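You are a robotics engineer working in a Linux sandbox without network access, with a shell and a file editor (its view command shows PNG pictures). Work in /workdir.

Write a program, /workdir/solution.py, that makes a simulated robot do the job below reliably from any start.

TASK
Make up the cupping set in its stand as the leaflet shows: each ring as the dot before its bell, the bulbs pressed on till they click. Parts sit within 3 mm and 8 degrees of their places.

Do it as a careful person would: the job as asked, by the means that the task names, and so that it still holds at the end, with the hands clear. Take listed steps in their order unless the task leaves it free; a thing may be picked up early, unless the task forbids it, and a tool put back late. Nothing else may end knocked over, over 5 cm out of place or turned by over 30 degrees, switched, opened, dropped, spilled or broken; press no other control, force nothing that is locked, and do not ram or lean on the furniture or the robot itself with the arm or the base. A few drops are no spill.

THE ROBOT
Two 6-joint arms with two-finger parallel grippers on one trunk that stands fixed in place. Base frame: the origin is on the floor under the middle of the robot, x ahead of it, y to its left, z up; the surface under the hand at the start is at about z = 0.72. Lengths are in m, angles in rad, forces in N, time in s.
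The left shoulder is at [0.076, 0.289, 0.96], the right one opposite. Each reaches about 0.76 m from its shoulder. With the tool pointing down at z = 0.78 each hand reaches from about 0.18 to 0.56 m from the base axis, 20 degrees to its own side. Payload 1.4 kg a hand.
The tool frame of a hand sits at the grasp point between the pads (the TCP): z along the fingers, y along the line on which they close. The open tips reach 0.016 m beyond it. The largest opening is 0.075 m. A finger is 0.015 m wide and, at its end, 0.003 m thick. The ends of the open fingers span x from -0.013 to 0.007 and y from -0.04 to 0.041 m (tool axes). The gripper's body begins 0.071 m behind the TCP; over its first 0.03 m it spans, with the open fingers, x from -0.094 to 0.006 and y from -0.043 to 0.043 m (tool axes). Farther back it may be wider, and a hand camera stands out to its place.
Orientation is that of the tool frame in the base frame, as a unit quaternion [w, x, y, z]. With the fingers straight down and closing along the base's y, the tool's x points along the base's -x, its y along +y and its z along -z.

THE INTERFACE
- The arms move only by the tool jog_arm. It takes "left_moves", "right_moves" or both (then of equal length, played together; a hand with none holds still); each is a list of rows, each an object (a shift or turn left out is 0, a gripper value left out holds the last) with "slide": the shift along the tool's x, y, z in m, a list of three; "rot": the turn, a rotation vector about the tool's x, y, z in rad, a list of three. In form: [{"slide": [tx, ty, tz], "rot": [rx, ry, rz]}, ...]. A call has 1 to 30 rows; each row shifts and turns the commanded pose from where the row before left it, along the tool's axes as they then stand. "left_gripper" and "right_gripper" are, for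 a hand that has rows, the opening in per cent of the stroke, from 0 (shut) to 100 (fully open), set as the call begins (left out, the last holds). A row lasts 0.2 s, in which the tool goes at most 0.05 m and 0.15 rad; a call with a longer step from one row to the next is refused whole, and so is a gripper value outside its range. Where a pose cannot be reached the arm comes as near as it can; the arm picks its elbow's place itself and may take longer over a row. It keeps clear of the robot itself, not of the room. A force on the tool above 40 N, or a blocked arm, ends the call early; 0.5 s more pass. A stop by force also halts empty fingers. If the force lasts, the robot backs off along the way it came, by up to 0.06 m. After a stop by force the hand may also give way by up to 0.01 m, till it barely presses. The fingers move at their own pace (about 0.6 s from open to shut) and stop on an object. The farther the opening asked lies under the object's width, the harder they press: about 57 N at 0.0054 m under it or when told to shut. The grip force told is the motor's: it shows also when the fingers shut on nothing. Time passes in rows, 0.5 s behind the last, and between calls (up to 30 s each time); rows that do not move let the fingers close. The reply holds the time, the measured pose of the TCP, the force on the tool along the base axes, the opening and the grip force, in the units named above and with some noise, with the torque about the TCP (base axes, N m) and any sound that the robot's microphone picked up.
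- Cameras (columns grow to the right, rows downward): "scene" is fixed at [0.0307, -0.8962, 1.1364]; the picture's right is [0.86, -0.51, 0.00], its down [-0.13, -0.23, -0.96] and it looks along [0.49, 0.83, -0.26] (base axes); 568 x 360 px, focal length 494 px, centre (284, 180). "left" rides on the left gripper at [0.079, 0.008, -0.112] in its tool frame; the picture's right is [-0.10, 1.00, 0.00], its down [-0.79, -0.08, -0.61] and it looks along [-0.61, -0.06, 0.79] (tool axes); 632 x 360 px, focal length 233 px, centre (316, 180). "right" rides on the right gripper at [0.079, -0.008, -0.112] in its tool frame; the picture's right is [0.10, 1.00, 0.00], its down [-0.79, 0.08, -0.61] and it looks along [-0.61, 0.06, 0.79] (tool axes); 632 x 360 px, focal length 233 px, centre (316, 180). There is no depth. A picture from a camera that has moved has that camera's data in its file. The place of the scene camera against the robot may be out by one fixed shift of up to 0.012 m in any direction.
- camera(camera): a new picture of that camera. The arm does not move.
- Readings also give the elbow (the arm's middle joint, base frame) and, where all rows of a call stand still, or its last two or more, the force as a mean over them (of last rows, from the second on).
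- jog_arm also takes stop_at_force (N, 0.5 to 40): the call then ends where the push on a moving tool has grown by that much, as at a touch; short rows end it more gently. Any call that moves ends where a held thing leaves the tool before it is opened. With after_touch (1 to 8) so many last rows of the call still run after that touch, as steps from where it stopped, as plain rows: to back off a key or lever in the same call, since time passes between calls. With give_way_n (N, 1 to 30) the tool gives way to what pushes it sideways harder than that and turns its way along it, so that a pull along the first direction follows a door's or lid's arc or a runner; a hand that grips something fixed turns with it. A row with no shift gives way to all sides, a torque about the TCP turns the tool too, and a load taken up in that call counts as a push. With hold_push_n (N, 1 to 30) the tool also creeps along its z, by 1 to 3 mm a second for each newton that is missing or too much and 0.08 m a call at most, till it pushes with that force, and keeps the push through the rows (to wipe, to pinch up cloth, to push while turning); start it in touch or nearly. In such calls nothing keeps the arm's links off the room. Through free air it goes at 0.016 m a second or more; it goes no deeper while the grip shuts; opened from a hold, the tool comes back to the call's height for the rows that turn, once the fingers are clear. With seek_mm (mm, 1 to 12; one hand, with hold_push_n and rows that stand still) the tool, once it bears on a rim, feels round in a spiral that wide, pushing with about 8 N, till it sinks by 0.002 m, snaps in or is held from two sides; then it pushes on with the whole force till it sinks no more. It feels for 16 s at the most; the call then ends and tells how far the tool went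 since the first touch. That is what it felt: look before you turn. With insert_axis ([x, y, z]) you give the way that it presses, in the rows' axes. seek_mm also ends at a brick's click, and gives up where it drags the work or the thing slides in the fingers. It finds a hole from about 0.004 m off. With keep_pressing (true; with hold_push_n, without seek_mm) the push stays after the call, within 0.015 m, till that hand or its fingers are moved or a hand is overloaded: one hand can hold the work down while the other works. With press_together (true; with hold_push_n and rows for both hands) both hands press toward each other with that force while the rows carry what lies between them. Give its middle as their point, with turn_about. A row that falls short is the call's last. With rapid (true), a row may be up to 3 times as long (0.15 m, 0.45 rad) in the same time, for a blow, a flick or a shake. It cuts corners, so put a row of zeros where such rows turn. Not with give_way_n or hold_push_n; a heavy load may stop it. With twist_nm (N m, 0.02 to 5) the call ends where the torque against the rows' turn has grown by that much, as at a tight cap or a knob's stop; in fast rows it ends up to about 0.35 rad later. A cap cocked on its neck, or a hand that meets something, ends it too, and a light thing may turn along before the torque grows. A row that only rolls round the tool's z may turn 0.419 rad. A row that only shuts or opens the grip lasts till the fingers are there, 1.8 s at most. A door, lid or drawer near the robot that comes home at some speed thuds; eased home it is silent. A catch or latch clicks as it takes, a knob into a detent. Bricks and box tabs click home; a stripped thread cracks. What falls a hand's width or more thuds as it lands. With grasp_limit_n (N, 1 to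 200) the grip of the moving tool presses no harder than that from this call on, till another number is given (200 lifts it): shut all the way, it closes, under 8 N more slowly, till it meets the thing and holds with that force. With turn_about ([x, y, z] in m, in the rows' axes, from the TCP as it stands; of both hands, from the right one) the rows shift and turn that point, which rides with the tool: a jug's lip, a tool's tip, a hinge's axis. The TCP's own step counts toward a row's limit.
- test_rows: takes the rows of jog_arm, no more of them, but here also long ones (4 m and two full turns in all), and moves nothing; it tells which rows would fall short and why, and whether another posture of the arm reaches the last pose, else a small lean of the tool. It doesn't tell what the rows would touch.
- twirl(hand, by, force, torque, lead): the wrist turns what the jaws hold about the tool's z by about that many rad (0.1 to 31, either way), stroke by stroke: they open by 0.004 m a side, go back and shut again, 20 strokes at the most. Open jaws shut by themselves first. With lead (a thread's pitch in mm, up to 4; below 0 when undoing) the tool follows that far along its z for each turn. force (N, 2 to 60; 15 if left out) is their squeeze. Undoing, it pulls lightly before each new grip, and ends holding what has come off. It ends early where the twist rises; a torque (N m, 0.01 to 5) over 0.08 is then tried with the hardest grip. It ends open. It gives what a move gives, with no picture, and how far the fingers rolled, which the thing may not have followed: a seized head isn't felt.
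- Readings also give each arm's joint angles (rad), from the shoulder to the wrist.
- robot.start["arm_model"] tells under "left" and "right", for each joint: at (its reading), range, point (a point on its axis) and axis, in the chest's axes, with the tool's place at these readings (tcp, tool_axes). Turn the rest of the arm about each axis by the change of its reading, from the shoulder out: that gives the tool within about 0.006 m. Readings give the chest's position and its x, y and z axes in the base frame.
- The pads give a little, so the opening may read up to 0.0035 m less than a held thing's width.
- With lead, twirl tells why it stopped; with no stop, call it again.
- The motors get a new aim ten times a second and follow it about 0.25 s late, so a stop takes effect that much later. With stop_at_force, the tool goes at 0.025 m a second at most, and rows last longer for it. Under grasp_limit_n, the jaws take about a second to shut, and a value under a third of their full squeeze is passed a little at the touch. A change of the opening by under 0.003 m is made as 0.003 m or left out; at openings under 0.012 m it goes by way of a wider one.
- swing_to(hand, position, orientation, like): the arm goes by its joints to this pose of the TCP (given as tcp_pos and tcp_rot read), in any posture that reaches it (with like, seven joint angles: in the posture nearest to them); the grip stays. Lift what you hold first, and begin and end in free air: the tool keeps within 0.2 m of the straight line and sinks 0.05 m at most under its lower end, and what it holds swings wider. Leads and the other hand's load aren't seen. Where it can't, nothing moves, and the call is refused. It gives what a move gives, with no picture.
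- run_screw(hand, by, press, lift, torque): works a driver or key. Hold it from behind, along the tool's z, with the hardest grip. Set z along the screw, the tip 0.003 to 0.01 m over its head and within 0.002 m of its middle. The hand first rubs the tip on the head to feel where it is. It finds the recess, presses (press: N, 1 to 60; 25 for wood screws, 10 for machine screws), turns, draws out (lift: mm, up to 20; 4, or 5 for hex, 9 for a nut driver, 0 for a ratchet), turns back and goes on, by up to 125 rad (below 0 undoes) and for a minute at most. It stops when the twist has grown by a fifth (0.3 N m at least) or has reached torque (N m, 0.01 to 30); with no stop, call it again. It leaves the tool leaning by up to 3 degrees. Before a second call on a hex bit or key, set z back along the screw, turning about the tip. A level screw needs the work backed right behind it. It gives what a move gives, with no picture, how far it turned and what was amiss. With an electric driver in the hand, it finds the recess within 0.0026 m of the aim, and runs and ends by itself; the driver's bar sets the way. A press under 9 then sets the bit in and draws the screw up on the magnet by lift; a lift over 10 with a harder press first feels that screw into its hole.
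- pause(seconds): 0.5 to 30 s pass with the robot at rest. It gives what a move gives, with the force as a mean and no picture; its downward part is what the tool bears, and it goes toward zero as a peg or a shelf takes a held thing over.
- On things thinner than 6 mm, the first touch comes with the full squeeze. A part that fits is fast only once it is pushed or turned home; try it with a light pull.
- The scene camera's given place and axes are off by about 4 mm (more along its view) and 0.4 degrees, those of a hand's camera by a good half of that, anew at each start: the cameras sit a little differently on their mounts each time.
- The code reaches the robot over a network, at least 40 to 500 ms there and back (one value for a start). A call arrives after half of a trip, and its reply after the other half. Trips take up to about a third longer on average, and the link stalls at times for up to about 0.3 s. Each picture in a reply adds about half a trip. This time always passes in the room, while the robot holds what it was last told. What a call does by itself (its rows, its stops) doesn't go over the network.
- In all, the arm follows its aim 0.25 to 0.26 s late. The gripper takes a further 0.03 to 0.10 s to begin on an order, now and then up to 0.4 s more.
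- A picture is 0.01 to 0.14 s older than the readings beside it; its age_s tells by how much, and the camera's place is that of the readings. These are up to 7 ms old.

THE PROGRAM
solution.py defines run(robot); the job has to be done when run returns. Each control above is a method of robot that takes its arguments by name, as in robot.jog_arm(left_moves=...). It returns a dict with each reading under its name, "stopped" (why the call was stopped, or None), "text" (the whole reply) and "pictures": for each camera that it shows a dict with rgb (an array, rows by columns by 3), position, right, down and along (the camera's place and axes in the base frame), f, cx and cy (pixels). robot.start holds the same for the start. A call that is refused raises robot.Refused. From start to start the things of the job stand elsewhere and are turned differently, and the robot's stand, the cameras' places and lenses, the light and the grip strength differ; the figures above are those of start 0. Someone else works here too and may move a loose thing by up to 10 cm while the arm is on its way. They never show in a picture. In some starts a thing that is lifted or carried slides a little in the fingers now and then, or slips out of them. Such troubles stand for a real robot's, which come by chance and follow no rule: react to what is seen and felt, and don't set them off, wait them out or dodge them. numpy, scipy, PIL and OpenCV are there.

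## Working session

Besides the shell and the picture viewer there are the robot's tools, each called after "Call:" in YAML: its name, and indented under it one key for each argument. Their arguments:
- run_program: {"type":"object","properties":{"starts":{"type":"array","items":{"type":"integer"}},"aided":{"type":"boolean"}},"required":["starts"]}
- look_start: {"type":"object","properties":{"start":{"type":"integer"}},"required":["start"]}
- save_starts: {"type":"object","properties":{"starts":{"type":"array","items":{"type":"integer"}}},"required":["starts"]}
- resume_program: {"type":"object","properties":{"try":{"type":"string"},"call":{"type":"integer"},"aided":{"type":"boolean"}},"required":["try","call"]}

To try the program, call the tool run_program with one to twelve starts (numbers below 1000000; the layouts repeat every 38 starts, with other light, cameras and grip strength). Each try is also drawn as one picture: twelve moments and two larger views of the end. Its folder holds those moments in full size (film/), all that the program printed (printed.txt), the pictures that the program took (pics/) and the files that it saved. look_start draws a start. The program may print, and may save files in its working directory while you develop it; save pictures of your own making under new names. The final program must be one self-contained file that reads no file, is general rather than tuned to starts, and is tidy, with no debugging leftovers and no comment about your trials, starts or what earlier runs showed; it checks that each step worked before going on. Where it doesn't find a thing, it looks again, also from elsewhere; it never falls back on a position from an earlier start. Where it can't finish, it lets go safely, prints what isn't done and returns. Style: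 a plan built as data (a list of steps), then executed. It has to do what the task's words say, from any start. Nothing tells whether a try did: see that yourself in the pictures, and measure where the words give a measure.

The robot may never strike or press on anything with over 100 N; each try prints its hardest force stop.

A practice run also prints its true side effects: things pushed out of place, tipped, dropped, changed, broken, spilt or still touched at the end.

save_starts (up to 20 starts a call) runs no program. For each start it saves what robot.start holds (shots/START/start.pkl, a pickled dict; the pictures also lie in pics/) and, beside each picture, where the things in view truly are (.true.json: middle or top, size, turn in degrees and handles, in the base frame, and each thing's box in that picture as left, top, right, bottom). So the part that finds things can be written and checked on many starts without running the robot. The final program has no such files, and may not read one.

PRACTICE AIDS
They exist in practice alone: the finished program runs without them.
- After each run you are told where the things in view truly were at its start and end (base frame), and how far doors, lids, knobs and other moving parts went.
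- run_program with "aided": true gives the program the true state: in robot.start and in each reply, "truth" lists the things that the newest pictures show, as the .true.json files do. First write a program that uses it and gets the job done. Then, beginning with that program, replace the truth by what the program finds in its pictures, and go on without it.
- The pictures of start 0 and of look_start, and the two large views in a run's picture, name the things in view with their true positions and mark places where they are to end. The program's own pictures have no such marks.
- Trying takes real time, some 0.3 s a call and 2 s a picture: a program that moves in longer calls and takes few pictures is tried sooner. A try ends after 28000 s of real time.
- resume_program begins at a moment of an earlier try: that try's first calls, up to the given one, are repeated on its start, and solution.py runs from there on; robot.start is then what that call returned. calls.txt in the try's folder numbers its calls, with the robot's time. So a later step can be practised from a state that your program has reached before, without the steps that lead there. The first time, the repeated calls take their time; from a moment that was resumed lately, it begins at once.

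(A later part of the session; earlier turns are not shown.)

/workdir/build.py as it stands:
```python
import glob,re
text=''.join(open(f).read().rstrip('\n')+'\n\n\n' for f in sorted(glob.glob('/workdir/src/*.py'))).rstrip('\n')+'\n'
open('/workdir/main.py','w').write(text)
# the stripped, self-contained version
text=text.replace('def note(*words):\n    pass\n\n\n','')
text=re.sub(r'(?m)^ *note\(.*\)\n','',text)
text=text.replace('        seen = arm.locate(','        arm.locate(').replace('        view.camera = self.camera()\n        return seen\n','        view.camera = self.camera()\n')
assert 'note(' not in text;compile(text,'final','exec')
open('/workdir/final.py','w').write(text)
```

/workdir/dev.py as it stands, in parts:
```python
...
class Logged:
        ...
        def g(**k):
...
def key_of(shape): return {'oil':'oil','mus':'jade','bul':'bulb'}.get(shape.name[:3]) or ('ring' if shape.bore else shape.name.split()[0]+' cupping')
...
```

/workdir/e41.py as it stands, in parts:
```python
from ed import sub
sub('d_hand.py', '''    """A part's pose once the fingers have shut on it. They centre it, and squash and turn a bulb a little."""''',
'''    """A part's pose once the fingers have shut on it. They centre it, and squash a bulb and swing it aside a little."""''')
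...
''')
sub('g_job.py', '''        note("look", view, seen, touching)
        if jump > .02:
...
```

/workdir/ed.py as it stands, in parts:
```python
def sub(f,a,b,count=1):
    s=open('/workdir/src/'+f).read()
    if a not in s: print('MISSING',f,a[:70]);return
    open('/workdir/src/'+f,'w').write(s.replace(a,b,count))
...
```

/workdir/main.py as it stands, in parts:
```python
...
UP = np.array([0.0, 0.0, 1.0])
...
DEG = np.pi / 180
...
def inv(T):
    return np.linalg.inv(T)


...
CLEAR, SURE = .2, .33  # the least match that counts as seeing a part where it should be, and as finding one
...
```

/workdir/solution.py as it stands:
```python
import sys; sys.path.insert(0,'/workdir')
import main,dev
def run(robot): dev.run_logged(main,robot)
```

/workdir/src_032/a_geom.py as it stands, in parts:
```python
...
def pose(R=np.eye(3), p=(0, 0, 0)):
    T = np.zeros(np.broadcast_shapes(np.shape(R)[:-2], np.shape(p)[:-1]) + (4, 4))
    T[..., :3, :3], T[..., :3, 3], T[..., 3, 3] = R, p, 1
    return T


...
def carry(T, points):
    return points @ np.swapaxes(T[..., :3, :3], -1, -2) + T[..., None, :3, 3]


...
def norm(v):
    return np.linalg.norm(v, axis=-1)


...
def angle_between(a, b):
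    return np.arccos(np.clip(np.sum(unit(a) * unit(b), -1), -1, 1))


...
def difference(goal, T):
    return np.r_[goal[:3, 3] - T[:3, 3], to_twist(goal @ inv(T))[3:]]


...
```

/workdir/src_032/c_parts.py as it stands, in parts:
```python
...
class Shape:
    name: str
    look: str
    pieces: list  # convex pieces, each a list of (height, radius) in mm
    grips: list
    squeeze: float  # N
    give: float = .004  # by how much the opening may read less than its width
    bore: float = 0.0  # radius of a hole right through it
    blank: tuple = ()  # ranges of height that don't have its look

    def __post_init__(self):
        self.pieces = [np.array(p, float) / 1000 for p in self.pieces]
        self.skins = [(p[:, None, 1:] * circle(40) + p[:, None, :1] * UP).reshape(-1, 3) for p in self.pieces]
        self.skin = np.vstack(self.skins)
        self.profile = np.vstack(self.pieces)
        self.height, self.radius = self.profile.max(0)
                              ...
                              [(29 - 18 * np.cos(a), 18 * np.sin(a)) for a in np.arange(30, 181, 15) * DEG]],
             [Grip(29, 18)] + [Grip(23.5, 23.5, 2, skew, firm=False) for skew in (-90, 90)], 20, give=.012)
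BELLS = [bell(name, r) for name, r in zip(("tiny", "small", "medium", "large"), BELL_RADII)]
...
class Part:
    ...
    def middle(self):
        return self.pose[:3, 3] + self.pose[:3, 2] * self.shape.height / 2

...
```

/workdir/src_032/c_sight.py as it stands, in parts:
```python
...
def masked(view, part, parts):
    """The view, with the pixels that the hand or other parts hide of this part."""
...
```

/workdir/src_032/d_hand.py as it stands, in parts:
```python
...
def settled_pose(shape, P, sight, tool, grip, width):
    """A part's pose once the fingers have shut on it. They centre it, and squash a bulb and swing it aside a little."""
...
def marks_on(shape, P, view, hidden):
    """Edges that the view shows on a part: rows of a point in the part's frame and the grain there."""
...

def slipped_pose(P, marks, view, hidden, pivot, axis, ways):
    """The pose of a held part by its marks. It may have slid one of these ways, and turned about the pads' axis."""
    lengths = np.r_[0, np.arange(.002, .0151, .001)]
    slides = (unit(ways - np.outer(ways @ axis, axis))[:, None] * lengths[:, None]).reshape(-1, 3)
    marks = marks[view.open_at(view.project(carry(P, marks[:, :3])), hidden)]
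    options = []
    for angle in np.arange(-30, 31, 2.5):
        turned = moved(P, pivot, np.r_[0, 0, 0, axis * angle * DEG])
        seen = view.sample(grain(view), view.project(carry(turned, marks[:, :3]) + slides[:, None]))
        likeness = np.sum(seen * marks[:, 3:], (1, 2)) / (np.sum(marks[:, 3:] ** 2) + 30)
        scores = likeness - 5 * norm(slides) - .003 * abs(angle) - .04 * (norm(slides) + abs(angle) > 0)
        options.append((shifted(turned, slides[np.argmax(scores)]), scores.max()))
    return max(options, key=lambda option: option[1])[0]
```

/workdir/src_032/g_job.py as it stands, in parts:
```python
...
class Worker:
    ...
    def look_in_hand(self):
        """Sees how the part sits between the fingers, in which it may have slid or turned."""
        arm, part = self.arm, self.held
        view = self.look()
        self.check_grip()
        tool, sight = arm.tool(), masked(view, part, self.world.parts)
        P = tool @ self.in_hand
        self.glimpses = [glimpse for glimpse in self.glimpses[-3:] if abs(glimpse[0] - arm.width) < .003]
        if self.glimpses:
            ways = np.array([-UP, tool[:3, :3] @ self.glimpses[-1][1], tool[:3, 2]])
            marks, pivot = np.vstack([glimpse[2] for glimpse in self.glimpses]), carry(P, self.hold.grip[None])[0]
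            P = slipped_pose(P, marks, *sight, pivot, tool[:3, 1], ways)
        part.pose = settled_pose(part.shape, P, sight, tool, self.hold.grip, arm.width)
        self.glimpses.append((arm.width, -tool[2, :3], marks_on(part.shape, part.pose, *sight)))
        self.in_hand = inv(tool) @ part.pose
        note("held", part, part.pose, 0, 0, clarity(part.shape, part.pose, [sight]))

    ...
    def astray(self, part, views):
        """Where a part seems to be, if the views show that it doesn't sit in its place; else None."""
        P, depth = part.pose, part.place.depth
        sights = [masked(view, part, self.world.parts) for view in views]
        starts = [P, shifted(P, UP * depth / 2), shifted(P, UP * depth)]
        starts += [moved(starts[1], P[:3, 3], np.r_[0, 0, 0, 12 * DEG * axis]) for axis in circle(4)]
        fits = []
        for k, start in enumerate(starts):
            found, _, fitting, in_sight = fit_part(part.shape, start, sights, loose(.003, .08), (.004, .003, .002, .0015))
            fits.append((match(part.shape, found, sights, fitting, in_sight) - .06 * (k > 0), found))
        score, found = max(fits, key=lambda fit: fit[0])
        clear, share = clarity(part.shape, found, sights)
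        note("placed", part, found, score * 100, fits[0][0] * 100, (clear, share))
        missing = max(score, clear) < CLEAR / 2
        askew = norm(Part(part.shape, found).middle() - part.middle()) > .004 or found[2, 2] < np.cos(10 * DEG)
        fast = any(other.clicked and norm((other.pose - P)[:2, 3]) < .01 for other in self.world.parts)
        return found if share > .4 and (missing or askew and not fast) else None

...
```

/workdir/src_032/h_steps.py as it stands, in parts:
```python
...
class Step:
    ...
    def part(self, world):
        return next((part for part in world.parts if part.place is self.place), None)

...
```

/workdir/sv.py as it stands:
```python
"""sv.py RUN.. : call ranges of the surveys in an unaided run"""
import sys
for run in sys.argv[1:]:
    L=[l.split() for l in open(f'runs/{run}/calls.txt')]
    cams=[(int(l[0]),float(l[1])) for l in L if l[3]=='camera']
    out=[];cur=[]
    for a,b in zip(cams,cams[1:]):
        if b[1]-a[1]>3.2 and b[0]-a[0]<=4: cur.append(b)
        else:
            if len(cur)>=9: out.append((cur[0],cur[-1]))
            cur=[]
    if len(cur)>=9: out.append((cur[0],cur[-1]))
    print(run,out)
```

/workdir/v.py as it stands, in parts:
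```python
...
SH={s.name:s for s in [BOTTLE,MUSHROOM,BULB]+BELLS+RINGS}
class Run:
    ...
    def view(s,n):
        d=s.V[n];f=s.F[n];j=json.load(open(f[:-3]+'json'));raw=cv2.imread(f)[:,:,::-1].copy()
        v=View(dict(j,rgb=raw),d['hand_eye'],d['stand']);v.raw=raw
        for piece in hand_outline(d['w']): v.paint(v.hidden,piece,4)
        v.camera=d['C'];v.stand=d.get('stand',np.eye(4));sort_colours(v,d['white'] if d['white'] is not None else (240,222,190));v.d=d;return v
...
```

```bash
cd /workdir && cat > y3.py <<'E'
from ed import *
sub('d_hand.py','''def slipped_pose(P, marks, view, hidden, pivot, axis, ways):''','''def slipped_pose(shape, P, marks, view, hidden, pivot, axis, ways):''')
sub('d_hand.py','''np.arange(-30, 31, 2.5)''','''np.arange(-shape.swing, shape.swing + 1, 2.5)''')
sub('g_job.py','''P = slipped_pose(P, marks''','''P = slipped_pose(part.shape, P, marks''')
sub('c_parts.py','''    bore: float = 0.0''','''    swing: float = 30  # by how many degrees it may turn in the fingers between two looks
    bore: float = 0.0''')
sub('c_parts.py','''20, give=.012)''','''20, give=.012, swing=5)''')
sub('g_job.py','''missing = max(score, clear) < CLEAR / 2''','''missing = max(score, clear) < CLEAR''')
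E
PYTHONPATH=. python y3.py && python build.py && cat > y4.py <<'E'
from v import *
import dev
# replay look_in_hand for bulbs
def test(d):
    R=Run(d);out=[];last=-100;lastname=None
    heads=[int(l.split()[0]) for l in open(R.d+'/out.txt') if ' shut ' in l]
    for n,kind,name,P,x in R.notes:
        if kind!='held' or name!='bulb': continue
        w=R.V[n];v=R.view(n);sh=SH[name];T=w['C']@inv(w['hand_eye']);grip=w['grip']
        parts=[Part(SH[a],Q) for a,Q,_ in w['parts']]
        if n-1 in heads: gl=[];ih=w['in_hand']
        P0=P=T@ih
        me=min((p for p in parts if p.shape is sh and p.pose is not None),key=lambda p:norm(p.pose[:3,3]-P[:3,3]));me.pose=P;sight=masked(v,me,parts)
        gl=[g for g in gl[-3:] if abs(g[0]-w['w'])<.003]
        if gl: P=slipped_pose(sh,P,np.vstack([g[2] for g in gl]),*sight,carry(P,grip[None])[0],T[:3,1],np.array([-UP,T[:3,:3]@gl[-1][1],T[:3,2]]))
        ch=difference(P,P0)
        P=settled_pose(sh,P,sight,T,grip,w['w']);gl.append((w['w'],-T[2,:3],marks_on(sh,P,*sight)));ih=inv(T)@P;mid=Part(sh,P).middle()
        ts=[t for t in w['truth'] if dev.key_of(sh) in t['name'] and 'centre' in t]
        if ts and norm(ch)>1e-4:
            t=min(ts,key=lambda t:norm(t['centre']-R.S-mid));out.append((d,n,ch[:3]*1000,norm(ch[3:])/DEG,(mid+R.S-t['centre'])*1000,round(angle_between(P[:3,2],UP)/DEG),t['tilt']))
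    return out
if __name__=='__main__':
    from multiprocessing import Pool
    for r in sum(Pool(2).map(test,[d.split('/')[-1] for a in sys.argv[1:] for d in sorted(glob.glob('runs/'+a))]),[]): print(*r)
E
time python y4.py '032_*' '030_*'
```

```text
multiprocessing.pool.RemoteTraceback: 
"""
Traceback (most recent call last):
  File "/workdir/y4.py", line 9, in test
    w=R.V[n];v=R.view(n);sh=SH[name];T=w['C']@inv(w['hand_eye']);grip=w['grip']
               ~~~~~~^^^
  File "/workdir/v.py", line 10, in view
    d=s.V[n];f=s.F[n];j=json.load(open(f[:-3]+'json'));raw=cv2.imread(f)[:,:,::-1].copy()
               ~~~^^^
KeyError: 518
"""

The above exception was the direct cause of the following exception:

Traceback (most recent call last):
  File "/workdir/y4.py", line 24, in <module>
    for r in sum(Pool(2).map(test,[d.split('/')[-1] for a in sys.argv[1:] for d in sorted(glob.glob('runs/'+a))]),[]): print(*r)
                 ~~~~~~~~~~~^^^^^^^^^^^^^^^^^^^^^^^^^^^^^^^^^^^^^^^^^^^^^^^^^^^^^^^^^^^^^^^^^^^^^^^^^^^^^^^^^^^^^
KeyError: 518

real	0m13.202s
user	0m20.728s
sys	0m0.670s
```

```bash
cd /workdir && sed -i "s/if kind!='held' or name!='bulb': continue/if kind!='held' or name!='bulb' or len(R.F)<len(R.V): continue/" y4.py && time python y4.py '032_*' '030_*'; for d in runs/03[02]_*; do echo -n "$d:$(ls $d/pics | wc -l) "; done; df -h . | tail -1
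```

```text
runs/030_start62:0 runs/030_start67:0 runs/030_start73:0 runs/030_start80:0 runs/030_start83:0 runs/030_start89:0 runs/030_start92:0 runs/030_start99:0 runs/032_start101:456 runs/032_start103:454 runs/032_start112:390 runs/032_start113:518 runs/032_start114:436 runs/032_start115:492 runs/032_start116:472 runs/032_start117:520 runs/032_start44:436 runs/032_start73:440 runs/032_start80:572 runs/032_start92:642 /dev/vda        252G  4.5G   77G   6% /
real	0m12.322s
user	0m21.131s
sys	0m0.356s
ls: cannot access 'runs/030_start62/pics': No such file or directory
ls: cannot access 'runs/030_start67/pics': No such file or directory
ls: cannot access 'runs/030_start73/pics': No such file or directory
ls: cannot access 'runs/030_start80/pics': No such file or directory
ls: cannot access 'runs/030_start83/pics': No such file or directory
ls: cannot access 'runs/030_start89/pics': No such file or directory
ls: cannot access 'runs/030_start92/pics': No such file or directory
ls: cannot access 'runs/030_start99/pics': No such file or directory
```

```bash
cd /workdir && python build.py && python lint.py; cp final.py solution.py && cp final.py final_033.py && cp -r src src_033 && wc solution.py && grep -n "note(" solution.py; head -40 solution.py
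```

```text
unused def run
  2099  13269 103327 solution.py
"""Makes up the cupping set in its stand: oil bottle, mushroom, bells, rings and bulbs, as the leaflet shows.

The hands' cameras find the stand and the parts. Every picture that shows the stand also tells where the hand truly is.
The job is written down as a list of steps (make_plan) and then worked through (execute). Each step is checked by touch
and by sight, and after a setback the robot looks at everything anew.
"""
import contextlib
import copy
import functools
import itertools
from dataclasses import dataclass

import cv2
import numpy as np
from scipy.optimize import linear_sum_assignment
from scipy.spatial.transform import Rotation

# ---------------------------------------------------------------- poses

UP = np.array([0.0, 0.0, 1.0])
DOWN = np.diag([-1.0, 1.0, -1.0])  # tool axes with the fingers straight down
DEG = np.pi / 180


def turn(axis, angle):
    """Rotation matrices about axis 0, 1 or 2, for one angle or an array of them."""
    c, s = np.cos(angle), np.sin(angle)
    i, j = (axis + 1) % 3, (axis + 2) % 3
    R = np.zeros(np.shape(angle) + (3, 3))
    R[..., axis, axis] = 1
    R[..., i, i] = R[..., j, j] = c
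    R[..., j, i], R[..., i, j] = s, -s
    return R


def pose(R=np.eye(3), p=(0, 0, 0)):
    T = np.zeros(np.broadcast_shapes(np.shape(R)[:-2], np.shape(p)[:-1]) + (4, 4))
    T[..., :3, :3], T[..., :3, 3], T[..., 3, 3] = R, p, 1
    return T
```

Call:
run_program:
  starts: [118,119,120,121,122,123,124,125,126,127,128,129]

```text
start 118: the program ran to its end; ended at 1355 s after 837 calls; force stops 0; side effects: none; picture: runs/033_start118/film.png
truly, at the start (base frame, m): tiny cupping bell middle [0.518, 0.208, 0.734], turned 14.0 degrees; size ring middle [0.366, 0.011, 0.725], turned -109.0 degrees; small cupping bell middle [0.709, 0.107, 0.759], turned 180.0 degrees; size ring middle [0.356, -0.273, 0.725], turned 11.0 degrees; medium cupping bell middle [0.657, -0.284, 0.759], turned 98.0 degrees; size ring middle [0.403, -0.336, 0.73], turned 71.0 degrees; large cupping bell middle [0.528, -0.31, 0.759], turned -90.0 degrees; size ring middle [0.354, -0.169, 0.725], turned 160.0 degrees; glide oil bottle middle [0.697, -0.19, 0.771], turned 135.0 degrees; jade mushroom middle [0.684, -0.062, 0.753], turned 117.0 degrees; suction bulb middle [0.334, 0.159, 0.736], turned 178.0 degrees; suction bulb middle [0.36, 0.072, 0.736], turned 180.0 degrees; suction bulb middle [0.47, -0.168, 0.744], turned 63.0 degrees; suction bulb middle [0.452, -0.325, 0.751], turned -90.0 degrees; yellow toner plug middle [0.442, -0.434, 0.726], turned 90.0 degrees; purple toner plug middle [0.442, -0.477, 0.726], turned 90.0 degrees
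truly, at the end (base frame, m): tiny cupping bell middle [0.535, -0.002, 0.775], turned 177.0 degrees; size ring middle [0.535, -0.002, 0.788], turned -124.0 degrees; small cupping bell middle [0.535, -0.065, 0.775], turned 111.0 degrees; size ring middle [0.535, -0.065, 0.788], turned 145.0 degrees; medium cupping bell middle [0.536, -0.132, 0.775], turned 116.0 degrees; size ring middle [0.536, -0.132, 0.789], turned -174.0 degrees; large cupping bell middle [0.535, -0.207, 0.775], turned -74.0 degrees; size ring middle [0.536, -0.207, 0.789], turned -133.0 degrees; glide oil bottle middle [0.601, -0.04, 0.779], turned 150.0 degrees; jade mushroom middle [0.602, -0.17, 0.761], turned 110.0 degrees; suction bulb middle [0.535, -0.002, 0.818], turned -173.0 degrees; suction bulb middle [0.536, -0.132, 0.818], turned 124.0 degrees; suction bulb middle [0.535, -0.065, 0.818], turned 98.0 degrees; suction bulb middle [0.535, -0.207, 0.818], turned -74.0 degrees; yellow toner plug middle [0.442, -0.434, 0.726], turned 90.0 degrees; purple toner plug middle [0.442, -0.477, 0.726], turned 90.0 degrees

start 119: the program ran to its end; ended at 1142 s after 740 calls; force stops 0; side effects: none; picture: runs/033_start119/film.png
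truly, at the start (base frame, m): tiny cupping bell middle [0.525, 0.29, 0.759], turned -90.0 degrees; size ring middle [0.367, 0.281, 0.725], turned -45.0 degrees; small cupping bell middle [0.597, 0.29, 0.759], turned -90.0 degrees; size ring middle [0.4, 0.02, 0.729], turned -132.0 degrees; medium cupping bell middle [0.696, 0.081, 0.759], turned -123.0 degrees; size ring middle [0.33, -0.198, 0.725], turned -155.0 degrees; large cupping bell middle [0.558, -0.157, 0.759], turned 39.0 degrees; size ring middle [0.37, -0.147, 0.725], turned 13.0 degrees; glide oil bottle middle [0.699, -0.088, 0.771], turned 35.0 degrees; jade mushroom middle [0.669, 0.249, 0.753], turned -5.0 degrees; suction bulb middle [0.357, 0.21, 0.736], turned 36.0 degrees; suction bulb middle [0.491, 0.366, 0.736], turned -136.0 degrees; suction bulb middle [0.452, -0.055, 0.751], turned -90.0 degrees; suction bulb middle [0.452, -0.125, 0.751], turned -90.0 degrees; green toner plug middle [0.442, -0.447, 0.726], turned 90.0 degrees; blue toner plug middle [0.442, -0.404, 0.726], turned 90.0 degrees
truly, at the end (base frame, m): tiny cupping bell middle [0.536, 0.198, 0.775], turned -109.0 degrees; size ring middle [0.536, 0.199, 0.788], turned -133.0 degrees; small cupping bell middle [0.536, 0.138, 0.775], turned -75.0 degrees; size ring middle [0.536, 0.139, 0.788], turned 112.0 degrees; medium cupping bell middle [0.535, 0.07, 0.775], turned -131.0 degrees; size ring middle [0.535, 0.07, 0.789], turned -143.0 degrees; large cupping bell middle [0.535, -0.005, 0.775], turned 51.0 degrees; size ring middle [0.536, -0.006, 0.789], turned 13.0 degrees; glide oil bottle middle [0.603, 0.161, 0.779], turned 95.0 degrees; jade mushroom middle [0.602, 0.031, 0.761], turned -35.0 degrees; suction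 bulb middle [0.536, 0.198, 0.818], turned 103.0 degrees; suction bulb middle [0.536, 0.138, 0.818], turned 160.0 degrees; suction bulb middle [0.535, 0.07, 0.818], turned -76.0 degrees; suction bulb middle [0.535, -0.005, 0.818], turned -84.0 degrees; blue toner plug middle [0.442, -0.404, 0.726], turned 90.0 degrees; green toner plug middle [0.442, -0.447, 0.726], turned 90.0 degrees

start 120: the program ran to its end; ended at 1213 s after 679 calls; force stops 0; side effects: none; picture: runs/033_start120/film.png
truly, at the start (base frame, m): tiny cupping bell middle [0.475, 0.09, 0.759], turned -90.0 degrees; size ring middle [0.309, 0.087, 0.725], turned 57.0 degrees; small cupping bell middle [0.537, 0.069, 0.759], turned -157.0 degrees; size ring middle [0.32, -0.156, 0.725], turned 84.0 degrees; medium cupping bell middle [0.636, -0.227, 0.759], turned 148.0 degrees; size ring middle [0.277, -0.209, 0.725], turned -11.0 degrees; large cupping bell middle [0.512, -0.308, 0.759], turned -111.0 degrees; size ring middle [0.386, -0.136, 0.735], turned -49.0 degrees; glide oil bottle middle [0.644, -0.084, 0.771], turned -38.0 degrees; jade mushroom middle [0.621, 0.008, 0.753], turned -103.0 degrees; suction bulb middle [0.381, 0.088, 0.744], turned -76.0 degrees; suction bulb middle [0.386, 0.005, 0.744], turned -177.0 degrees; suction bulb middle [0.402, -0.255, 0.751], turned -90.0 degrees; suction bulb middle [0.388, -0.407, 0.736], turned -154.0 degrees; purple face towel middle [0.45, 0.326, 0.743], its own corners [[0.378, 0.404, 0.728], [0.372, 0.247, 0.739], [0.514, 0.255, 0.753], [0.466, 0.382, 0.763]], 29% lying open; white towel dish middle [0.45, 0.325, 0.74], turned -90.0 degrees
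truly, at the end (base frame, m): tiny cupping bell middle [0.485, -0.002, 0.775], turned -95.0 degrees; size ring middle [0.485, -0.003, 0.788], turned -52.0 degrees; small cupping bell middle [0.485, -0.064, 0.775], turned -179.0 degrees; size ring middle [0.485, -0.064, 0.788], turned 175.0 degrees; medium cupping bell middle [0.486, -0.131, 0.775], turned 148.0 degrees; size ring middle [0.486, -0.131, 0.789], turned -1.0 degrees; large cupping bell middle [0.486, -0.208, 0.775], turned -96.0 degrees; size ring middle [0.486, -0.208, 0.789], turned -8.0 degrees; glide oil bottle middle [0.552, -0.041, 0.779], turned -31.0 degrees; jade mushroom middle [0.552, -0.17, 0.761], turned -118.0 degrees; suction bulb middle [0.485, -0.002, 0.818], turned 52.0 degrees; suction bulb middle [0.485, -0.064, 0.818], turned 166.0 degrees; suction bulb middle [0.486, -0.131, 0.818], turned -67.0 degrees; suction bulb middle [0.486, -0.208, 0.818], turned 107.0 degrees; yellow toner plug middle [0.392, -0.434, 0.726], turned 90.0 degrees; purple toner plug middle [0.392, -0.477, 0.726], turned 90.0 degrees

start 121: the program ran to its end; ended at 1115 s after 720 calls; force stops 0; side effects: none; picture: runs/033_start121/film.png
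truly, at the start (base frame, m): tiny cupping bell middle [0.548, 0.263, 0.734], turned 41.0 degrees; size ring middle [0.354, 0.084, 0.73], turned -153.0 degrees; small cupping bell middle [0.626, 0.101, 0.759], turned 60.0 degrees; size ring middle [0.296, -0.161, 0.725], turned -174.0 degrees; medium cupping bell middle [0.646, -0.189, 0.759], turned -100.0 degrees; size ring middle [0.327, -0.352, 0.725], turned 67.0 degrees; large cupping bell middle [0.485, -0.299, 0.759], turned -96.0 degrees; size ring middle [0.322, -0.297, 0.725], turned 37.0 degrees; glide oil bottle middle [0.64, -0.095, 0.771], turned 73.0 degrees; jade mushroom middle [0.632, 0.029, 0.753], turned 95.0 degrees; suction bulb middle [0.297, 0.035, 0.736], turned 103.0 degrees; suction bulb middle [0.297, 0.127, 0.736], turned 93.0 degrees; suction bulb middle [0.402, -0.205, 0.751], turned -90.0 degrees; suction bulb middle [0.402, -0.275, 0.751], turned -90.0 degrees; yellow toner plug middle [0.392, -0.384, 0.726], turned 90.0 degrees; cupping stand middle [0.51, -0.06, 0.74], turned -90.0 degrees
truly, at the end (base frame, m): tiny cupping bell middle [0.486, 0.047, 0.775], turned -142.0 degrees; size ring middle [0.485, 0.047, 0.788], turned 88.0 degrees; small cupping bell middle [0.487, -0.014, 0.775], turned 68.0 degrees; size ring middle [0.487, -0.014, 0.788], turned 82.0 degrees; medium cupping bell middle [0.486, -0.082, 0.775], turned -98.0 degrees; size ring middle [0.486, -0.083, 0.789], turned 38.0 degrees; large cupping bell middle [0.487, -0.156, 0.775], turned -72.0 degrees; size ring middle [0.488, -0.156, 0.789], turned 61.0 degrees; glide oil bottle middle [0.552, 0.01, 0.779], turned 80.0 degrees; jade mushroom middle [0.553, -0.12, 0.761], turned 111.0 degrees;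 suction bulb middle [0.486, 0.047, 0.818], turned 148.0 degrees; suction bulb middle [0.487, -0.156, 0.818], turned -52.0 degrees; suction bulb middle [0.487, -0.014, 0.818], turned -72.0 degrees; suction bulb middle [0.486, -0.082, 0.818], turned -67.0 degrees; purple toner plug middle [0.392, -0.427, 0.726], turned 90.0 degrees; yellow toner plug middle [0.392, -0.384, 0.726], turned 90.0 degrees

start 122: the program ran to its end; ended at 1013 s after 677 calls; force stops 0; side effects: none; picture: runs/033_start122/film.png
truly, at the start (base frame, m): tiny cupping bell middle [0.554, 0.307, 0.759], turned -58.0 degrees; size ring middle [0.361, 0.165, 0.725], turned 155.0 degrees; small cupping bell middle [0.67, 0.086, 0.759], turned 147.0 degrees; size ring middle [0.402, 0.051, 0.73], turned 113.0 degrees; medium cupping bell middle [0.623, -0.122, 0.759], turned 92.0 degrees; size ring middle [0.312, 0.011, 0.725], turned 102.0 degrees; large cupping bell middle [0.533, -0.159, 0.759], turned -71.0 degrees; size ring middle [0.335, 0.08, 0.725], turned -114.0 degrees; glide oil bottle middle [0.703, -0.092, 0.771], turned -137.0 degrees; jade mushroom middle [0.688, 0.216, 0.753], turned 28.0 degrees; suction bulb middle [0.451, 0.383, 0.736], turned 121.0 degrees; suction bulb middle [0.341, 0.232, 0.736], turned 128.0 degrees; suction bulb middle [0.452, -0.055, 0.751], turned -90.0 degrees; suction bulb middle [0.452, -0.125, 0.751], turned -90.0 degrees; yellow toner plug middle [0.442, -0.234, 0.726], turned 90.0 degrees; purple toner plug middle [0.442, -0.277, 0.726], turned 90.0 degrees
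truly, at the end (base frame, m): tiny cupping bell middle [0.534, 0.197, 0.775], turned -80.0 degrees; size ring middle [0.533, 0.196, 0.788], turned 87.0 degrees; small cupping bell middle [0.535, 0.135, 0.775], turned 149.0 degrees; size ring middle [0.534, 0.135, 0.788], turned -10.0 degrees; medium cupping bell middle [0.534, 0.068, 0.775], turned 117.0 degrees; size ring middle [0.534, 0.068, 0.789], turned 15.0 degrees; large cupping bell middle [0.534, -0.007, 0.775], turned -63.0 degrees; size ring middle [0.534, -0.008, 0.789], turned -142.0 degrees; glide oil bottle middle [0.601, 0.159, 0.779], turned -108.0 degrees; jade mushroom middle [0.601, 0.029, 0.761], turned 6.0 degrees; suction bulb middle [0.534, 0.197, 0.818], turned 136.0 degrees; suction bulb middle [0.535, 0.135, 0.818], turned -176.0 degrees; suction bulb middle [0.534, 0.068, 0.818], turned -74.0 degrees; suction bulb middle [0.534, -0.007, 0.818], turned -81.0 degrees; blue toner plug middle [0.442, -0.404, 0.726], turned 90.0 degrees; orange toner plug middle [0.442, -0.362, 0.726], turned 90.0 degrees

start 123: the program ran to its end; ended at 1058 s after 724 calls; force stops 0; side effects: none; picture: runs/033_start123/film.png
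truly, at the start (base frame, m): tiny cupping bell middle [0.494, 0.076, 0.759], turned 163.0 degrees; size ring middle [0.361, 0.026, 0.733], turned -67.0 degrees; small cupping bell middle [0.547, 0.09, 0.759], turned -90.0 degrees; size ring middle [0.323, -0.196, 0.725], turned 176.0 degrees; medium cupping bell middle [0.636, -0.045, 0.759], turned 28.0 degrees; size ring middle [0.302, -0.077, 0.725], turned 110.0 degrees; large cupping bell middle [0.51, -0.343, 0.759], turned 24.0 degrees; size ring middle [0.281, -0.144, 0.725], turned -54.0 degrees; glide oil bottle middle [0.627, -0.17, 0.771], turned 39.0 degrees; jade mushroom middle [0.631, 0.039, 0.753], turned -25.0 degrees; suction bulb middle [0.422, -0.043, 0.744], turned -18.0 degrees; suction bulb middle [0.392, 0.196, 0.736], turned 38.0 degrees; suction bulb middle [0.402, -0.255, 0.751], turned -90.0 degrees; suction bulb middle [0.402, -0.325, 0.751], turned -90.0 degrees; purple face towel middle [0.45, 0.326, 0.743], its own corners [[0.378, 0.404, 0.728], [0.372, 0.247, 0.739], [0.514, 0.255, 0.753], [0.466, 0.382, 0.763]], 29% lying open; white towel dish middle [0.45, 0.325, 0.74], turned -90.0 degrees
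truly, at the end (base frame, m): tiny cupping bell middle [0.485, -0.003, 0.775], turned 149.0 degrees; size ring middle [0.485, -0.003, 0.788], turned -37.0 degrees; small cupping bell middle [0.485, -0.063, 0.775], turned -124.0 degrees; size ring middle [0.485, -0.063, 0.788], turned 102.0 degrees; medium cupping bell middle [0.485, -0.132, 0.775], turned 16.0 degrees; size ring middle [0.484, -0.131, 0.789], turned 119.0 degrees; large cupping bell middle [0.486, -0.206, 0.775], turned 46.0 degrees; size ring middle [0.486, -0.205, 0.789], turned -97.0 degrees; glide oil bottle middle [0.552, -0.041, 0.779], turned 54.0 degrees; jade mushroom middle [0.553, -0.17, 0.761], turned -40.0 degrees; suction bulb middle [0.485, -0.063, 0.818], turned -57.0 degrees; suction bulb middle [0.485, -0.003, 0.818], turned -105.0 degrees; suction bulb middle [0.485, -0.132, 0.818], turned -29.0 degrees; suction bulb middle [0.486, -0.206, 0.818], turned -66.0 degrees; yellow toner plug middle [0.392, -0.434, 0.726], turned 90.0 degrees; purple toner plug middle [0.392, -0.477, 0.726], turned 90.0 degrees

start 124: the program ran to its end; ended at 979 s after 660 calls; force stops 0; side effects: none; picture: runs/033_start124/film.png
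truly, at the start (base frame, m): tiny cupping bell middle [0.493, 0.175, 0.759], turned -120.0 degrees; size ring middle [0.291, 0.129, 0.725], turned -109.0 degrees; small cupping bell middle [0.651, 0.013, 0.759], turned 27.0 degrees; size ring middle [0.314, -0.03, 0.725], turned -113.0 degrees; medium cupping bell middle [0.57, -0.216, 0.759], turned 171.0 degrees; size ring middle [0.354, -0.094, 0.73], turned 80.0 degrees; large cupping bell middle [0.475, -0.234, 0.759], turned -36.0 degrees; size ring middle [0.363, 0.01, 0.733], turned -54.0 degrees; glide oil bottle middle [0.637, -0.229, 0.771], turned 28.0 degrees; jade mushroom middle [0.623, 0.162, 0.753], turned 79.0 degrees; suction bulb middle [0.318, 0.277, 0.736], turned -16.0 degrees; suction bulb middle [0.369, 0.199, 0.743], turned -147.0 degrees; suction bulb middle [0.402, -0.155, 0.751], turned -90.0 degrees; suction bulb middle [0.402, -0.225, 0.751], turned -90.0 degrees; green toner plug middle [0.392, -0.547, 0.726], turned 90.0 degrees; blue toner plug middle [0.392, -0.504, 0.726], turned 90.0 degrees
truly, at the end (base frame, m): tiny cupping bell middle [0.486, 0.099, 0.775], turned -135.0 degrees; size ring middle [0.486, 0.099, 0.788], turned -16.0 degrees; small cupping bell middle [0.487, 0.037, 0.775], turned 64.0 degrees; size ring middle [0.487, 0.037, 0.788], turned 15.0 degrees; medium cupping bell middle [0.487, -0.032, 0.775], turned -165.0 degrees; size ring middle [0.486, -0.032, 0.789], turned -125.0 degrees; large cupping bell middle [0.487, -0.106, 0.775], turned 9.0 degrees; size ring middle [0.486, -0.106, 0.789], turned 0.0 degrees; glide oil bottle middle [0.554, 0.06, 0.779], turned 65.0 degrees; jade mushroom middle [0.554, -0.071, 0.761], turned 65.0 degrees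; suction bulb middle [0.486, 0.099, 0.818], turned 77.0 degrees; suction bulb middle [0.487, 0.037, 0.818], turned 158.0 degrees; suction bulb middle [0.487, -0.032, 0.818], turned -82.0 degrees; suction bulb middle [0.487, -0.106, 0.818], turned -75.0 degrees; red toner plug middle [0.392, -0.419, 0.726], turned 90.0 degrees; purple toner plug middle [0.392, -0.377, 0.726], turned 90.0 degrees

start 125: the program ran to its end; ended at 1778 s after 996 calls; force stops 0; side effects: none; picture: runs/033_start125/film.png
truly, at the start (base frame, m): tiny cupping bell middle [0.52, 0.23, 0.759], turned 5.0 degrees; size ring middle [0.294, 0.127, 0.725], turned 11.0 degrees; small cupping bell middle [0.617, 0.023, 0.759], turned -146.0 degrees; size ring middle [0.335, -0.183, 0.725], turned 0.0 degrees; medium cupping bell middle [0.634, -0.051, 0.759], turned -20.0 degrees; size ring middle [0.306, -0.036, 0.725], turned 123.0 degrees; large cupping bell middle [0.478, -0.21, 0.759], turned -90.0 degrees; size ring middle [0.369, -0.081, 0.733], turned 122.0 degrees; glide oil bottle middle [0.619, -0.12, 0.771], turned -70.0 degrees; jade mushroom middle [0.614, 0.115, 0.753], turned -4.0 degrees; suction bulb middle [0.319, 0.237, 0.736], turned -119.0 degrees; suction bulb middle [0.363, 0.11, 0.742], turned 180.0 degrees; suction bulb middle [0.402, -0.155, 0.751], turned -90.0 degrees; suction bulb middle [0.402, -0.225, 0.751], turned -90.0 degrees; yellow toner plug middle [0.392, -0.334, 0.726], turned 90.0 degrees; purple toner plug middle [0.392, -0.377, 0.726], turned 90.0 degrees
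truly, at the end (base frame, m): tiny cupping bell middle [0.486, 0.099, 0.775], turned -17.0 degrees; size ring middle [0.486, 0.099, 0.788], turned 91.0 degrees; small cupping bell middle [0.487, 0.037, 0.775], turned -125.0 degrees; size ring middle [0.487, 0.037, 0.788], turned -172.0 degrees; medium cupping bell middle [0.486, -0.031, 0.775], turned -43.0 degrees; size ring middle [0.486, -0.032, 0.789], turned -6.0 degrees; large cupping bell middle [0.486, -0.106, 0.775], turned -105.0 degrees; size ring middle [0.486, -0.106, 0.789], turned 41.0 degrees; glide oil bottle middle [0.553, 0.059, 0.779], turned -48.0 degrees; jade mushroom middle [0.553, -0.07, 0.761], turned 20.0 degrees; suction bulb middle [0.487, 0.037, 0.818], turned 116.0 degrees; suction bulb middle [0.486, 0.099, 0.818], turned 158.0 degrees; suction bulb middle [0.486, -0.031, 0.818], turned -82.0 degrees; suction bulb middle [0.486, -0.106, 0.818], turned -75.0 degrees; red toner plug middle [0.392, -0.419, 0.726], turned 90.0 degrees; purple toner plug middle [0.392, -0.377, 0.726], turned 90.0 degrees
setback: the tiny bell can't be found
setback: the bulb doesn't sit in its place
setback: the bulb can't be reached
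setback: the fingers don't get round the bulb
setback: the fingers don't get round the bulb

start 126: the program ran to its end; ended at 1118 s after 613 calls; force stops 0; side effects: none; picture: runs/033_start126/film.png
truly, at the start (base frame, m): tiny cupping bell middle [0.46, 0.168, 0.759], turned 81.0 degrees; size ring middle [0.324, 0.158, 0.725], turned 76.0 degrees; small cupping bell middle [0.618, -0.061, 0.759], turned 158.0 degrees; size ring middle [0.398, -0.1, 0.735], turned -45.0 degrees; medium cupping bell middle [0.617, -0.122, 0.759], turned -177.0 degrees; size ring middle [0.312, -0.051, 0.725], turned -87.0 degrees; large cupping bell middle [0.478, -0.21, 0.759], turned -90.0 degrees; size ring middle [0.294, -0.1, 0.725], turned -29.0 degrees; glide oil bottle middle [0.555, -0.18, 0.771], turned 6.0 degrees; jade mushroom middle [0.648, 0.06, 0.753], turned -153.0 degrees; suction bulb middle [0.361, 0.288, 0.736], turned -53.0 degrees; suction bulb middle [0.298, 0.091, 0.736], turned 98.0 degrees; suction bulb middle [0.402, -0.155, 0.751], turned -90.0 degrees; suction bulb middle [0.402, -0.225, 0.751], turned -90.0 degrees; yellow toner plug middle [0.392, -0.334, 0.726], turned 90.0 degrees; purple toner plug middle [0.392, -0.377, 0.726], turned 90.0 degrees
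truly, at the end (base frame, m): tiny cupping bell middle [0.487, 0.097, 0.775], turned 73.0 degrees; size ring middle [0.487, 0.097, 0.788], turned 16.0 degrees; small cupping bell middle [0.486, 0.037, 0.775], turned 170.0 degrees; size ring middle [0.486, 0.037, 0.788], turned 60.0 degrees; medium cupping bell middle [0.487, -0.032, 0.775], turned -165.0 degrees; size ring middle [0.486, -0.032, 0.789], turned 167.0 degrees; large cupping bell middle [0.487, -0.106, 0.775], turned -96.0 degrees; size ring middle [0.486, -0.107, 0.789], turned -89.0 degrees; glide oil bottle middle [0.552, 0.059, 0.779], turned 28.0 degrees; jade mushroom middle [0.553, -0.07, 0.761], turned -167.0 degrees; suction bulb middle [0.487, 0.097, 0.818], turned 86.0 degrees; suction bulb middle [0.486, 0.037, 0.818], turned 151.0 degrees; suction bulb middle [0.487, -0.032, 0.818], turned -83.0 degrees; suction bulb middle [0.487, -0.106, 0.818], turned -82.0 degrees; red toner plug middle [0.392, -0.419, 0.726], turned 90.0 degrees; purple toner plug middle [0.392, -0.377, 0.726], turned 90.0 degrees

start 127: the program ran to its end; ended at 1131 s after 728 calls; force stops 0; side effects: none; picture: runs/033_start127/film.png
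truly, at the start (base frame, m): tiny cupping bell middle [0.533, 0.254, 0.734], turned -179.0 degrees; size ring middle [0.365, 0.088, 0.725], turned -35.0 degrees; small cupping bell middle [0.675, 0.107, 0.759], turned -107.0 degrees; size ring middle [0.326, -0.086, 0.725], turned -135.0 degrees; medium cupping bell middle [0.691, -0.234, 0.759], turned 118.0 degrees; size ring middle [0.358, -0.181, 0.725], turned -48.0 degrees; large cupping bell middle [0.528, -0.26, 0.759], turned -90.0 degrees; size ring middle [0.363, -0.034, 0.725], turned -73.0 degrees; glide oil bottle middle [0.708, -0.078, 0.771], turned -87.0 degrees; jade mushroom middle [0.703, -0.018, 0.753], turned -78.0 degrees; suction bulb middle [0.349, 0.035, 0.736], turned 176.0 degrees; suction bulb middle [0.344, 0.229, 0.736], turned 118.0 degrees; suction bulb middle [0.452, -0.205, 0.751], turned -90.0 degrees; suction bulb middle [0.496, -0.341, 0.736], turned -70.0 degrees; cupping stand middle [0.56, -0.06, 0.74], turned -90.0 degrees; yellow toner plug middle [0.442, -0.384, 0.726], turned 90.0 degrees
truly, at the end (base frame, m): tiny cupping bell middle [0.536, 0.048, 0.775], turned -25.0 degrees; size ring middle [0.536, 0.048, 0.788], turned -161.0 degrees; small cupping bell middle [0.537, -0.013, 0.775], turned -104.0 degrees; size ring middle [0.537, -0.013, 0.788], turned -14.0 degrees; medium cupping bell middle [0.536, -0.083, 0.775], turned 131.0 degrees; size ring middle [0.536, -0.083, 0.789], turned -156.0 degrees; large cupping bell middle [0.536, -0.157, 0.775], turned -82.0 degrees; size ring middle [0.535, -0.157, 0.789], turned 173.0 degrees; glide oil bottle middle [0.601, 0.009, 0.779], turned -73.0 degrees; jade mushroom middle [0.602, -0.12, 0.761], turned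 -83.0 degrees; suction bulb middle [0.536, 0.048, 0.818], turned 158.0 degrees; suction bulb middle [0.537, -0.013, 0.818], turned 128.0 degrees; suction bulb middle [0.536, -0.157, 0.818], turned -90.0 degrees; suction bulb middle [0.536, -0.083, 0.818], turned -115.0 degrees; purple toner plug middle [0.442, -0.427, 0.726], turned 90.0 degrees; yellow toner plug middle [0.442, -0.384, 0.726], turned 90.0 degrees

start 128: the program ran to its end; ended at 1263 s after 418 calls; force stops 0; side effects: none; picture: runs/033_start128/film.png
truly, at the start (base frame, m): tiny cupping bell middle [0.544, 0.167, 0.759], turned -128.0 degrees; size ring middle [0.406, 0.268, 0.725], turned -90.0 degrees; small cupping bell middle [0.699, -0.115, 0.759], turned -116.0 degrees; size ring middle [0.404, -0.211, 0.73], turned 25.0 degrees; medium cupping bell middle [0.605, -0.21, 0.759], turned -90.0 degrees; size ring middle [0.327, -0.104, 0.725], turned 34.0 degrees; large cupping bell middle [0.528, -0.21, 0.759], turned -90.0 degrees; size ring middle [0.406, 0.009, 0.731], turned 96.0 degrees; glide oil bottle middle [0.679, -0.004, 0.771], turned -98.0 degrees; jade mushroom middle [0.684, 0.149, 0.753], turned -161.0 degrees; suction bulb middle [0.365, 0.186, 0.736], turned 65.0 degrees; suction bulb middle [0.349, 0.055, 0.736], turned 118.0 degrees; suction bulb middle [0.452, -0.155, 0.751], turned -90.0 degrees; suction bulb middle [0.47, -0.249, 0.743], turned -80.0 degrees; yellow toner plug middle [0.442, -0.334, 0.726], turned 90.0 degrees; purple toner plug middle [0.442, -0.377, 0.726], turned 90.0 degrees
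truly, at the end (base frame, m): tiny cupping bell middle [0.544, 0.167, 0.759], turned -128.0 degrees; size ring middle [0.406, 0.268, 0.725], turned -90.0 degrees; small cupping bell middle [0.699, -0.115, 0.759], turned -116.0 degrees; size ring middle [0.404, -0.211, 0.73], turned 25.0 degrees; medium cupping bell middle [0.605, -0.21, 0.759], turned -90.0 degrees; size ring middle [0.327, -0.104, 0.725], turned 34.0 degrees; large cupping bell middle [0.528, -0.21, 0.759], turned -90.0 degrees; size ring middle [0.406, 0.009, 0.731], turned 96.0 degrees; glide oil bottle middle [0.603, 0.06, 0.779], turned -91.0 degrees; jade mushroom middle [0.686, 0.076, 0.742], turned -152.0 degrees; suction bulb middle [0.365, 0.186, 0.736], turned 65.0 degrees; suction bulb middle [0.349, 0.055, 0.736], turned 118.0 degrees; suction bulb middle [0.452, -0.155, 0.751], turned -90.0 degrees; suction bulb middle [0.472, -0.248, 0.743], turned -58.0 degrees; red toner plug middle [0.442, -0.419, 0.726], turned 90.0 degrees; purple toner plug middle [0.442, -0.377, 0.726], turned 90.0 degrees
setback: the mushroom has been moved
setback: the fingers don't get round the mushroom
setback: the mushroom can't be reached
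setback: the mushroom can't be reached
setback: the mushroom can't be reached
setback: the mushroom can't be reached
setback: the mushroom can't be reached
setback: the mushroom can't be reached
setback: the mushroom can't be reached
setback: the mushroom can't be reached
setback: the mushroom can't be reached
setback: the mushroom can't be reached
setback: the mushroom can't be reached
not done: put the mushroom in its hole
not done: put the tiny bell in its seat
not done: put the small bell in its seat
not done: put the medium bell in its seat
not done: put the large bell in its seat
not done: put the yellow ring on the tiny bell
not done: put the green ring on the small bell
not done: put the blue ring on the medium bell
not done: put the purple ring on the large bell
not done: put a bulb on the tiny bell
not done: put a bulb on the small bell
not done: put a bulb on the medium bell
not done: put a bulb on the large bell
not done: press the bulb on the tiny bell till it clicks
not done: press the bulb on the small bell till it clicks
not done: press the bulb on the medium bell till it clicks
not done: press the bulb on the large bell till it clicks

start 129: the program ran to its end; ended at 961 s after 628 calls; force stops 0; side effects: none; picture: runs/033_start129/film.png
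truly, at the start (base frame, m): tiny cupping bell middle [0.463, 0.264, 0.759], turned -163.0 degrees; size ring middle [0.298, 0.276, 0.725], turned 20.0 degrees; small cupping bell middle [0.596, 0.307, 0.759], turned 17.0 degrees; size ring middle [0.398, -0.179, 0.725], turned 164.0 degrees; medium cupping bell middle [0.555, -0.11, 0.759], turned -90.0 degrees; size ring middle [0.395, 0.077, 0.735], turned 32.0 degrees; large cupping bell middle [0.478, -0.11, 0.759], turned -90.0 degrees; size ring middle [0.286, 0.002, 0.725], turned 83.0 degrees; glide oil bottle middle [0.655, 0.063, 0.771], turned -121.0 degrees; jade mushroom middle [0.638, -0.004, 0.753], turned 85.0 degrees; suction bulb middle [0.355, 0.377, 0.736], turned 138.0 degrees; suction bulb middle [0.32, 0.142, 0.736], turned 8.0 degrees; suction bulb middle [0.402, -0.055, 0.751], turned -90.0 degrees; suction bulb middle [0.402, -0.125, 0.751], turned -90.0 degrees; yellow toner plug middle [0.392, -0.234, 0.726], turned 90.0 degrees; purple toner plug middle [0.392, -0.277, 0.726], turned 90.0 degrees
truly, at the end (base frame, m): tiny cupping bell middle [0.484, 0.198, 0.775], turned 166.0 degrees; size ring middle [0.484, 0.198, 0.788], turned 49.0 degrees; small cupping bell middle [0.485, 0.138, 0.775], turned 20.0 degrees; size ring middle [0.485, 0.138, 0.788], turned -135.0 degrees; medium cupping bell middle [0.485, 0.071, 0.775], turned -76.0 degrees; size ring middle [0.485, 0.071, 0.789], turned 142.0 degrees; large cupping bell middle [0.487, -0.006, 0.775], turned -82.0 degrees; size ring middle [0.487, -0.006, 0.789], turned -43.0 degrees; glide oil bottle middle [0.552, 0.16, 0.779], turned -114.0 degrees; jade mushroom middle [0.552, 0.03, 0.761], turned 85.0 degrees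; suction bulb middle [0.487, -0.006, 0.818], turned 146.0 degrees; suction bulb middle [0.484, 0.198, 0.818], turned 98.0 degrees; suction bulb middle [0.485, 0.138, 0.818], turned -67.0 degrees; suction bulb middle [0.485, 0.071, 0.818], turned -65.0 degrees; blue toner plug middle [0.392, -0.404, 0.726], turned 90.0 degrees; green toner plug middle [0.392, -0.447, 0.726], turned 90.0 degrees
```

```bash
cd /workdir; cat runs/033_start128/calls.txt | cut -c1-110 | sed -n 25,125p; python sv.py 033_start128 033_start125
```

```text
25 68.0 s jog_arm
26 68.1 s camera
27 74.5 s jog_arm
28 74.6 s camera
29 79.2 s jog_arm
30 79.3 s camera
31 109.2 s jog_arm
32 109.2 s camera
33 112.1 s jog_arm
34 113.3 s jog_arm
35 113.4 s camera
36 114.5 s jog_arm
37 115.5 s jog_arm
38 115.6 s camera
39 116.6 s jog_arm
40 117.4 s jog_arm
41 119.6 s jog_arm
42 119.7 s camera
43 121.5 s jog_arm
44 121.5 s camera
45 124.8 s jog_arm
46 124.9 s camera
47 126.1 s jog_arm
48 128.1 s jog_arm
49 128.2 s camera
50 129.2 s jog_arm
51 130.0 s jog_arm
52 130.8 s jog_arm
53 131.7 s jog_arm
54 133.0 s jog_arm
55 135.0 s jog_arm
56 135.1 s camera
57 139.2 s jog_arm
58 139.3 s camera
59 142.2 s jog_arm
60 142.3 s camera
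61 144.6 s jog_arm
62 144.7 s camera
63 147.2 s jog_arm
64 148.6 s jog_arm
65 150.0 s jog_arm
66 150.1 s camera
67 151.4 s jog_arm
68 163.7 s jog_arm
69 168.9 s jog_arm
70 169.0 s camera
71 170.3 s jog_arm
72 171.9 s jog_arm
73 175.0 s jog_arm
74 175.1 s camera
75 180.0 s jog_arm
76 180.1 s camera
77 184.0 s jog_arm
78 184.1 s camera
79 189.6 s jog_arm
80 189.7 s camera
81 196.0 s jog_arm
82 196.1 s camera
83 200.7 s jog_arm
84 200.8 s camera
85 205.3 s jog_arm
86 209.7 s jog_arm
87 209.8 s camera
88 214.6 s jog_arm
89 214.7 s camera
90 218.6 s jog_arm
91 218.7 s camera
92 225.2 s jog_arm
93 225.3 s camera
94 232.0 s jog_arm
95 233.0 s jog_arm
96 233.1 s camera
97 237.7 s jog_arm
98 237.8 s camera
99 266.5 s jog_arm
100 272.1 s jog_arm
101 272.2 s camera
102 278.2 s jog_arm
103 279.4 s jog_arm
104 279.5 s camera
105 280.6 s jog_arm
106 281.6 s jog_arm
107 281.7 s camera
108 282.6 s jog_arm
109 283.4 s jog_arm
110 284.6 s jog_arm
111 285.4 s jog_arm
112 286.4 s jog_arm
113 287.2 s jog_arm
114 288.1 s jog_arm
115 288.9 s jog_arm
116 289.7 s jog_arm
117 290.5 s jog_arm
118 291.9 s jog_arm
119 293.7 s jog_arm
120 300.3 s jog_arm
121 301.7 s jog_arm
122 301.9 s camera
123 306.8 s jog_arm
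124 306.9 s camera
125 310.8 s jog_arm
033_start128 [((11, 25.9), (35, 113.4)), ((66, 150.1), (104, 279.5)), ((124, 306.9), (415, 1235.2))]
033_start125 [((5, 12.9), (84, 285.1)), ((301, 592.5), (327, 665.6)), ((663, 1126.2), (732, 1308.0)), ((751, 1332.9), (780, 1414.2)), ((799, 1439.0), (828, 1521.8))]
```

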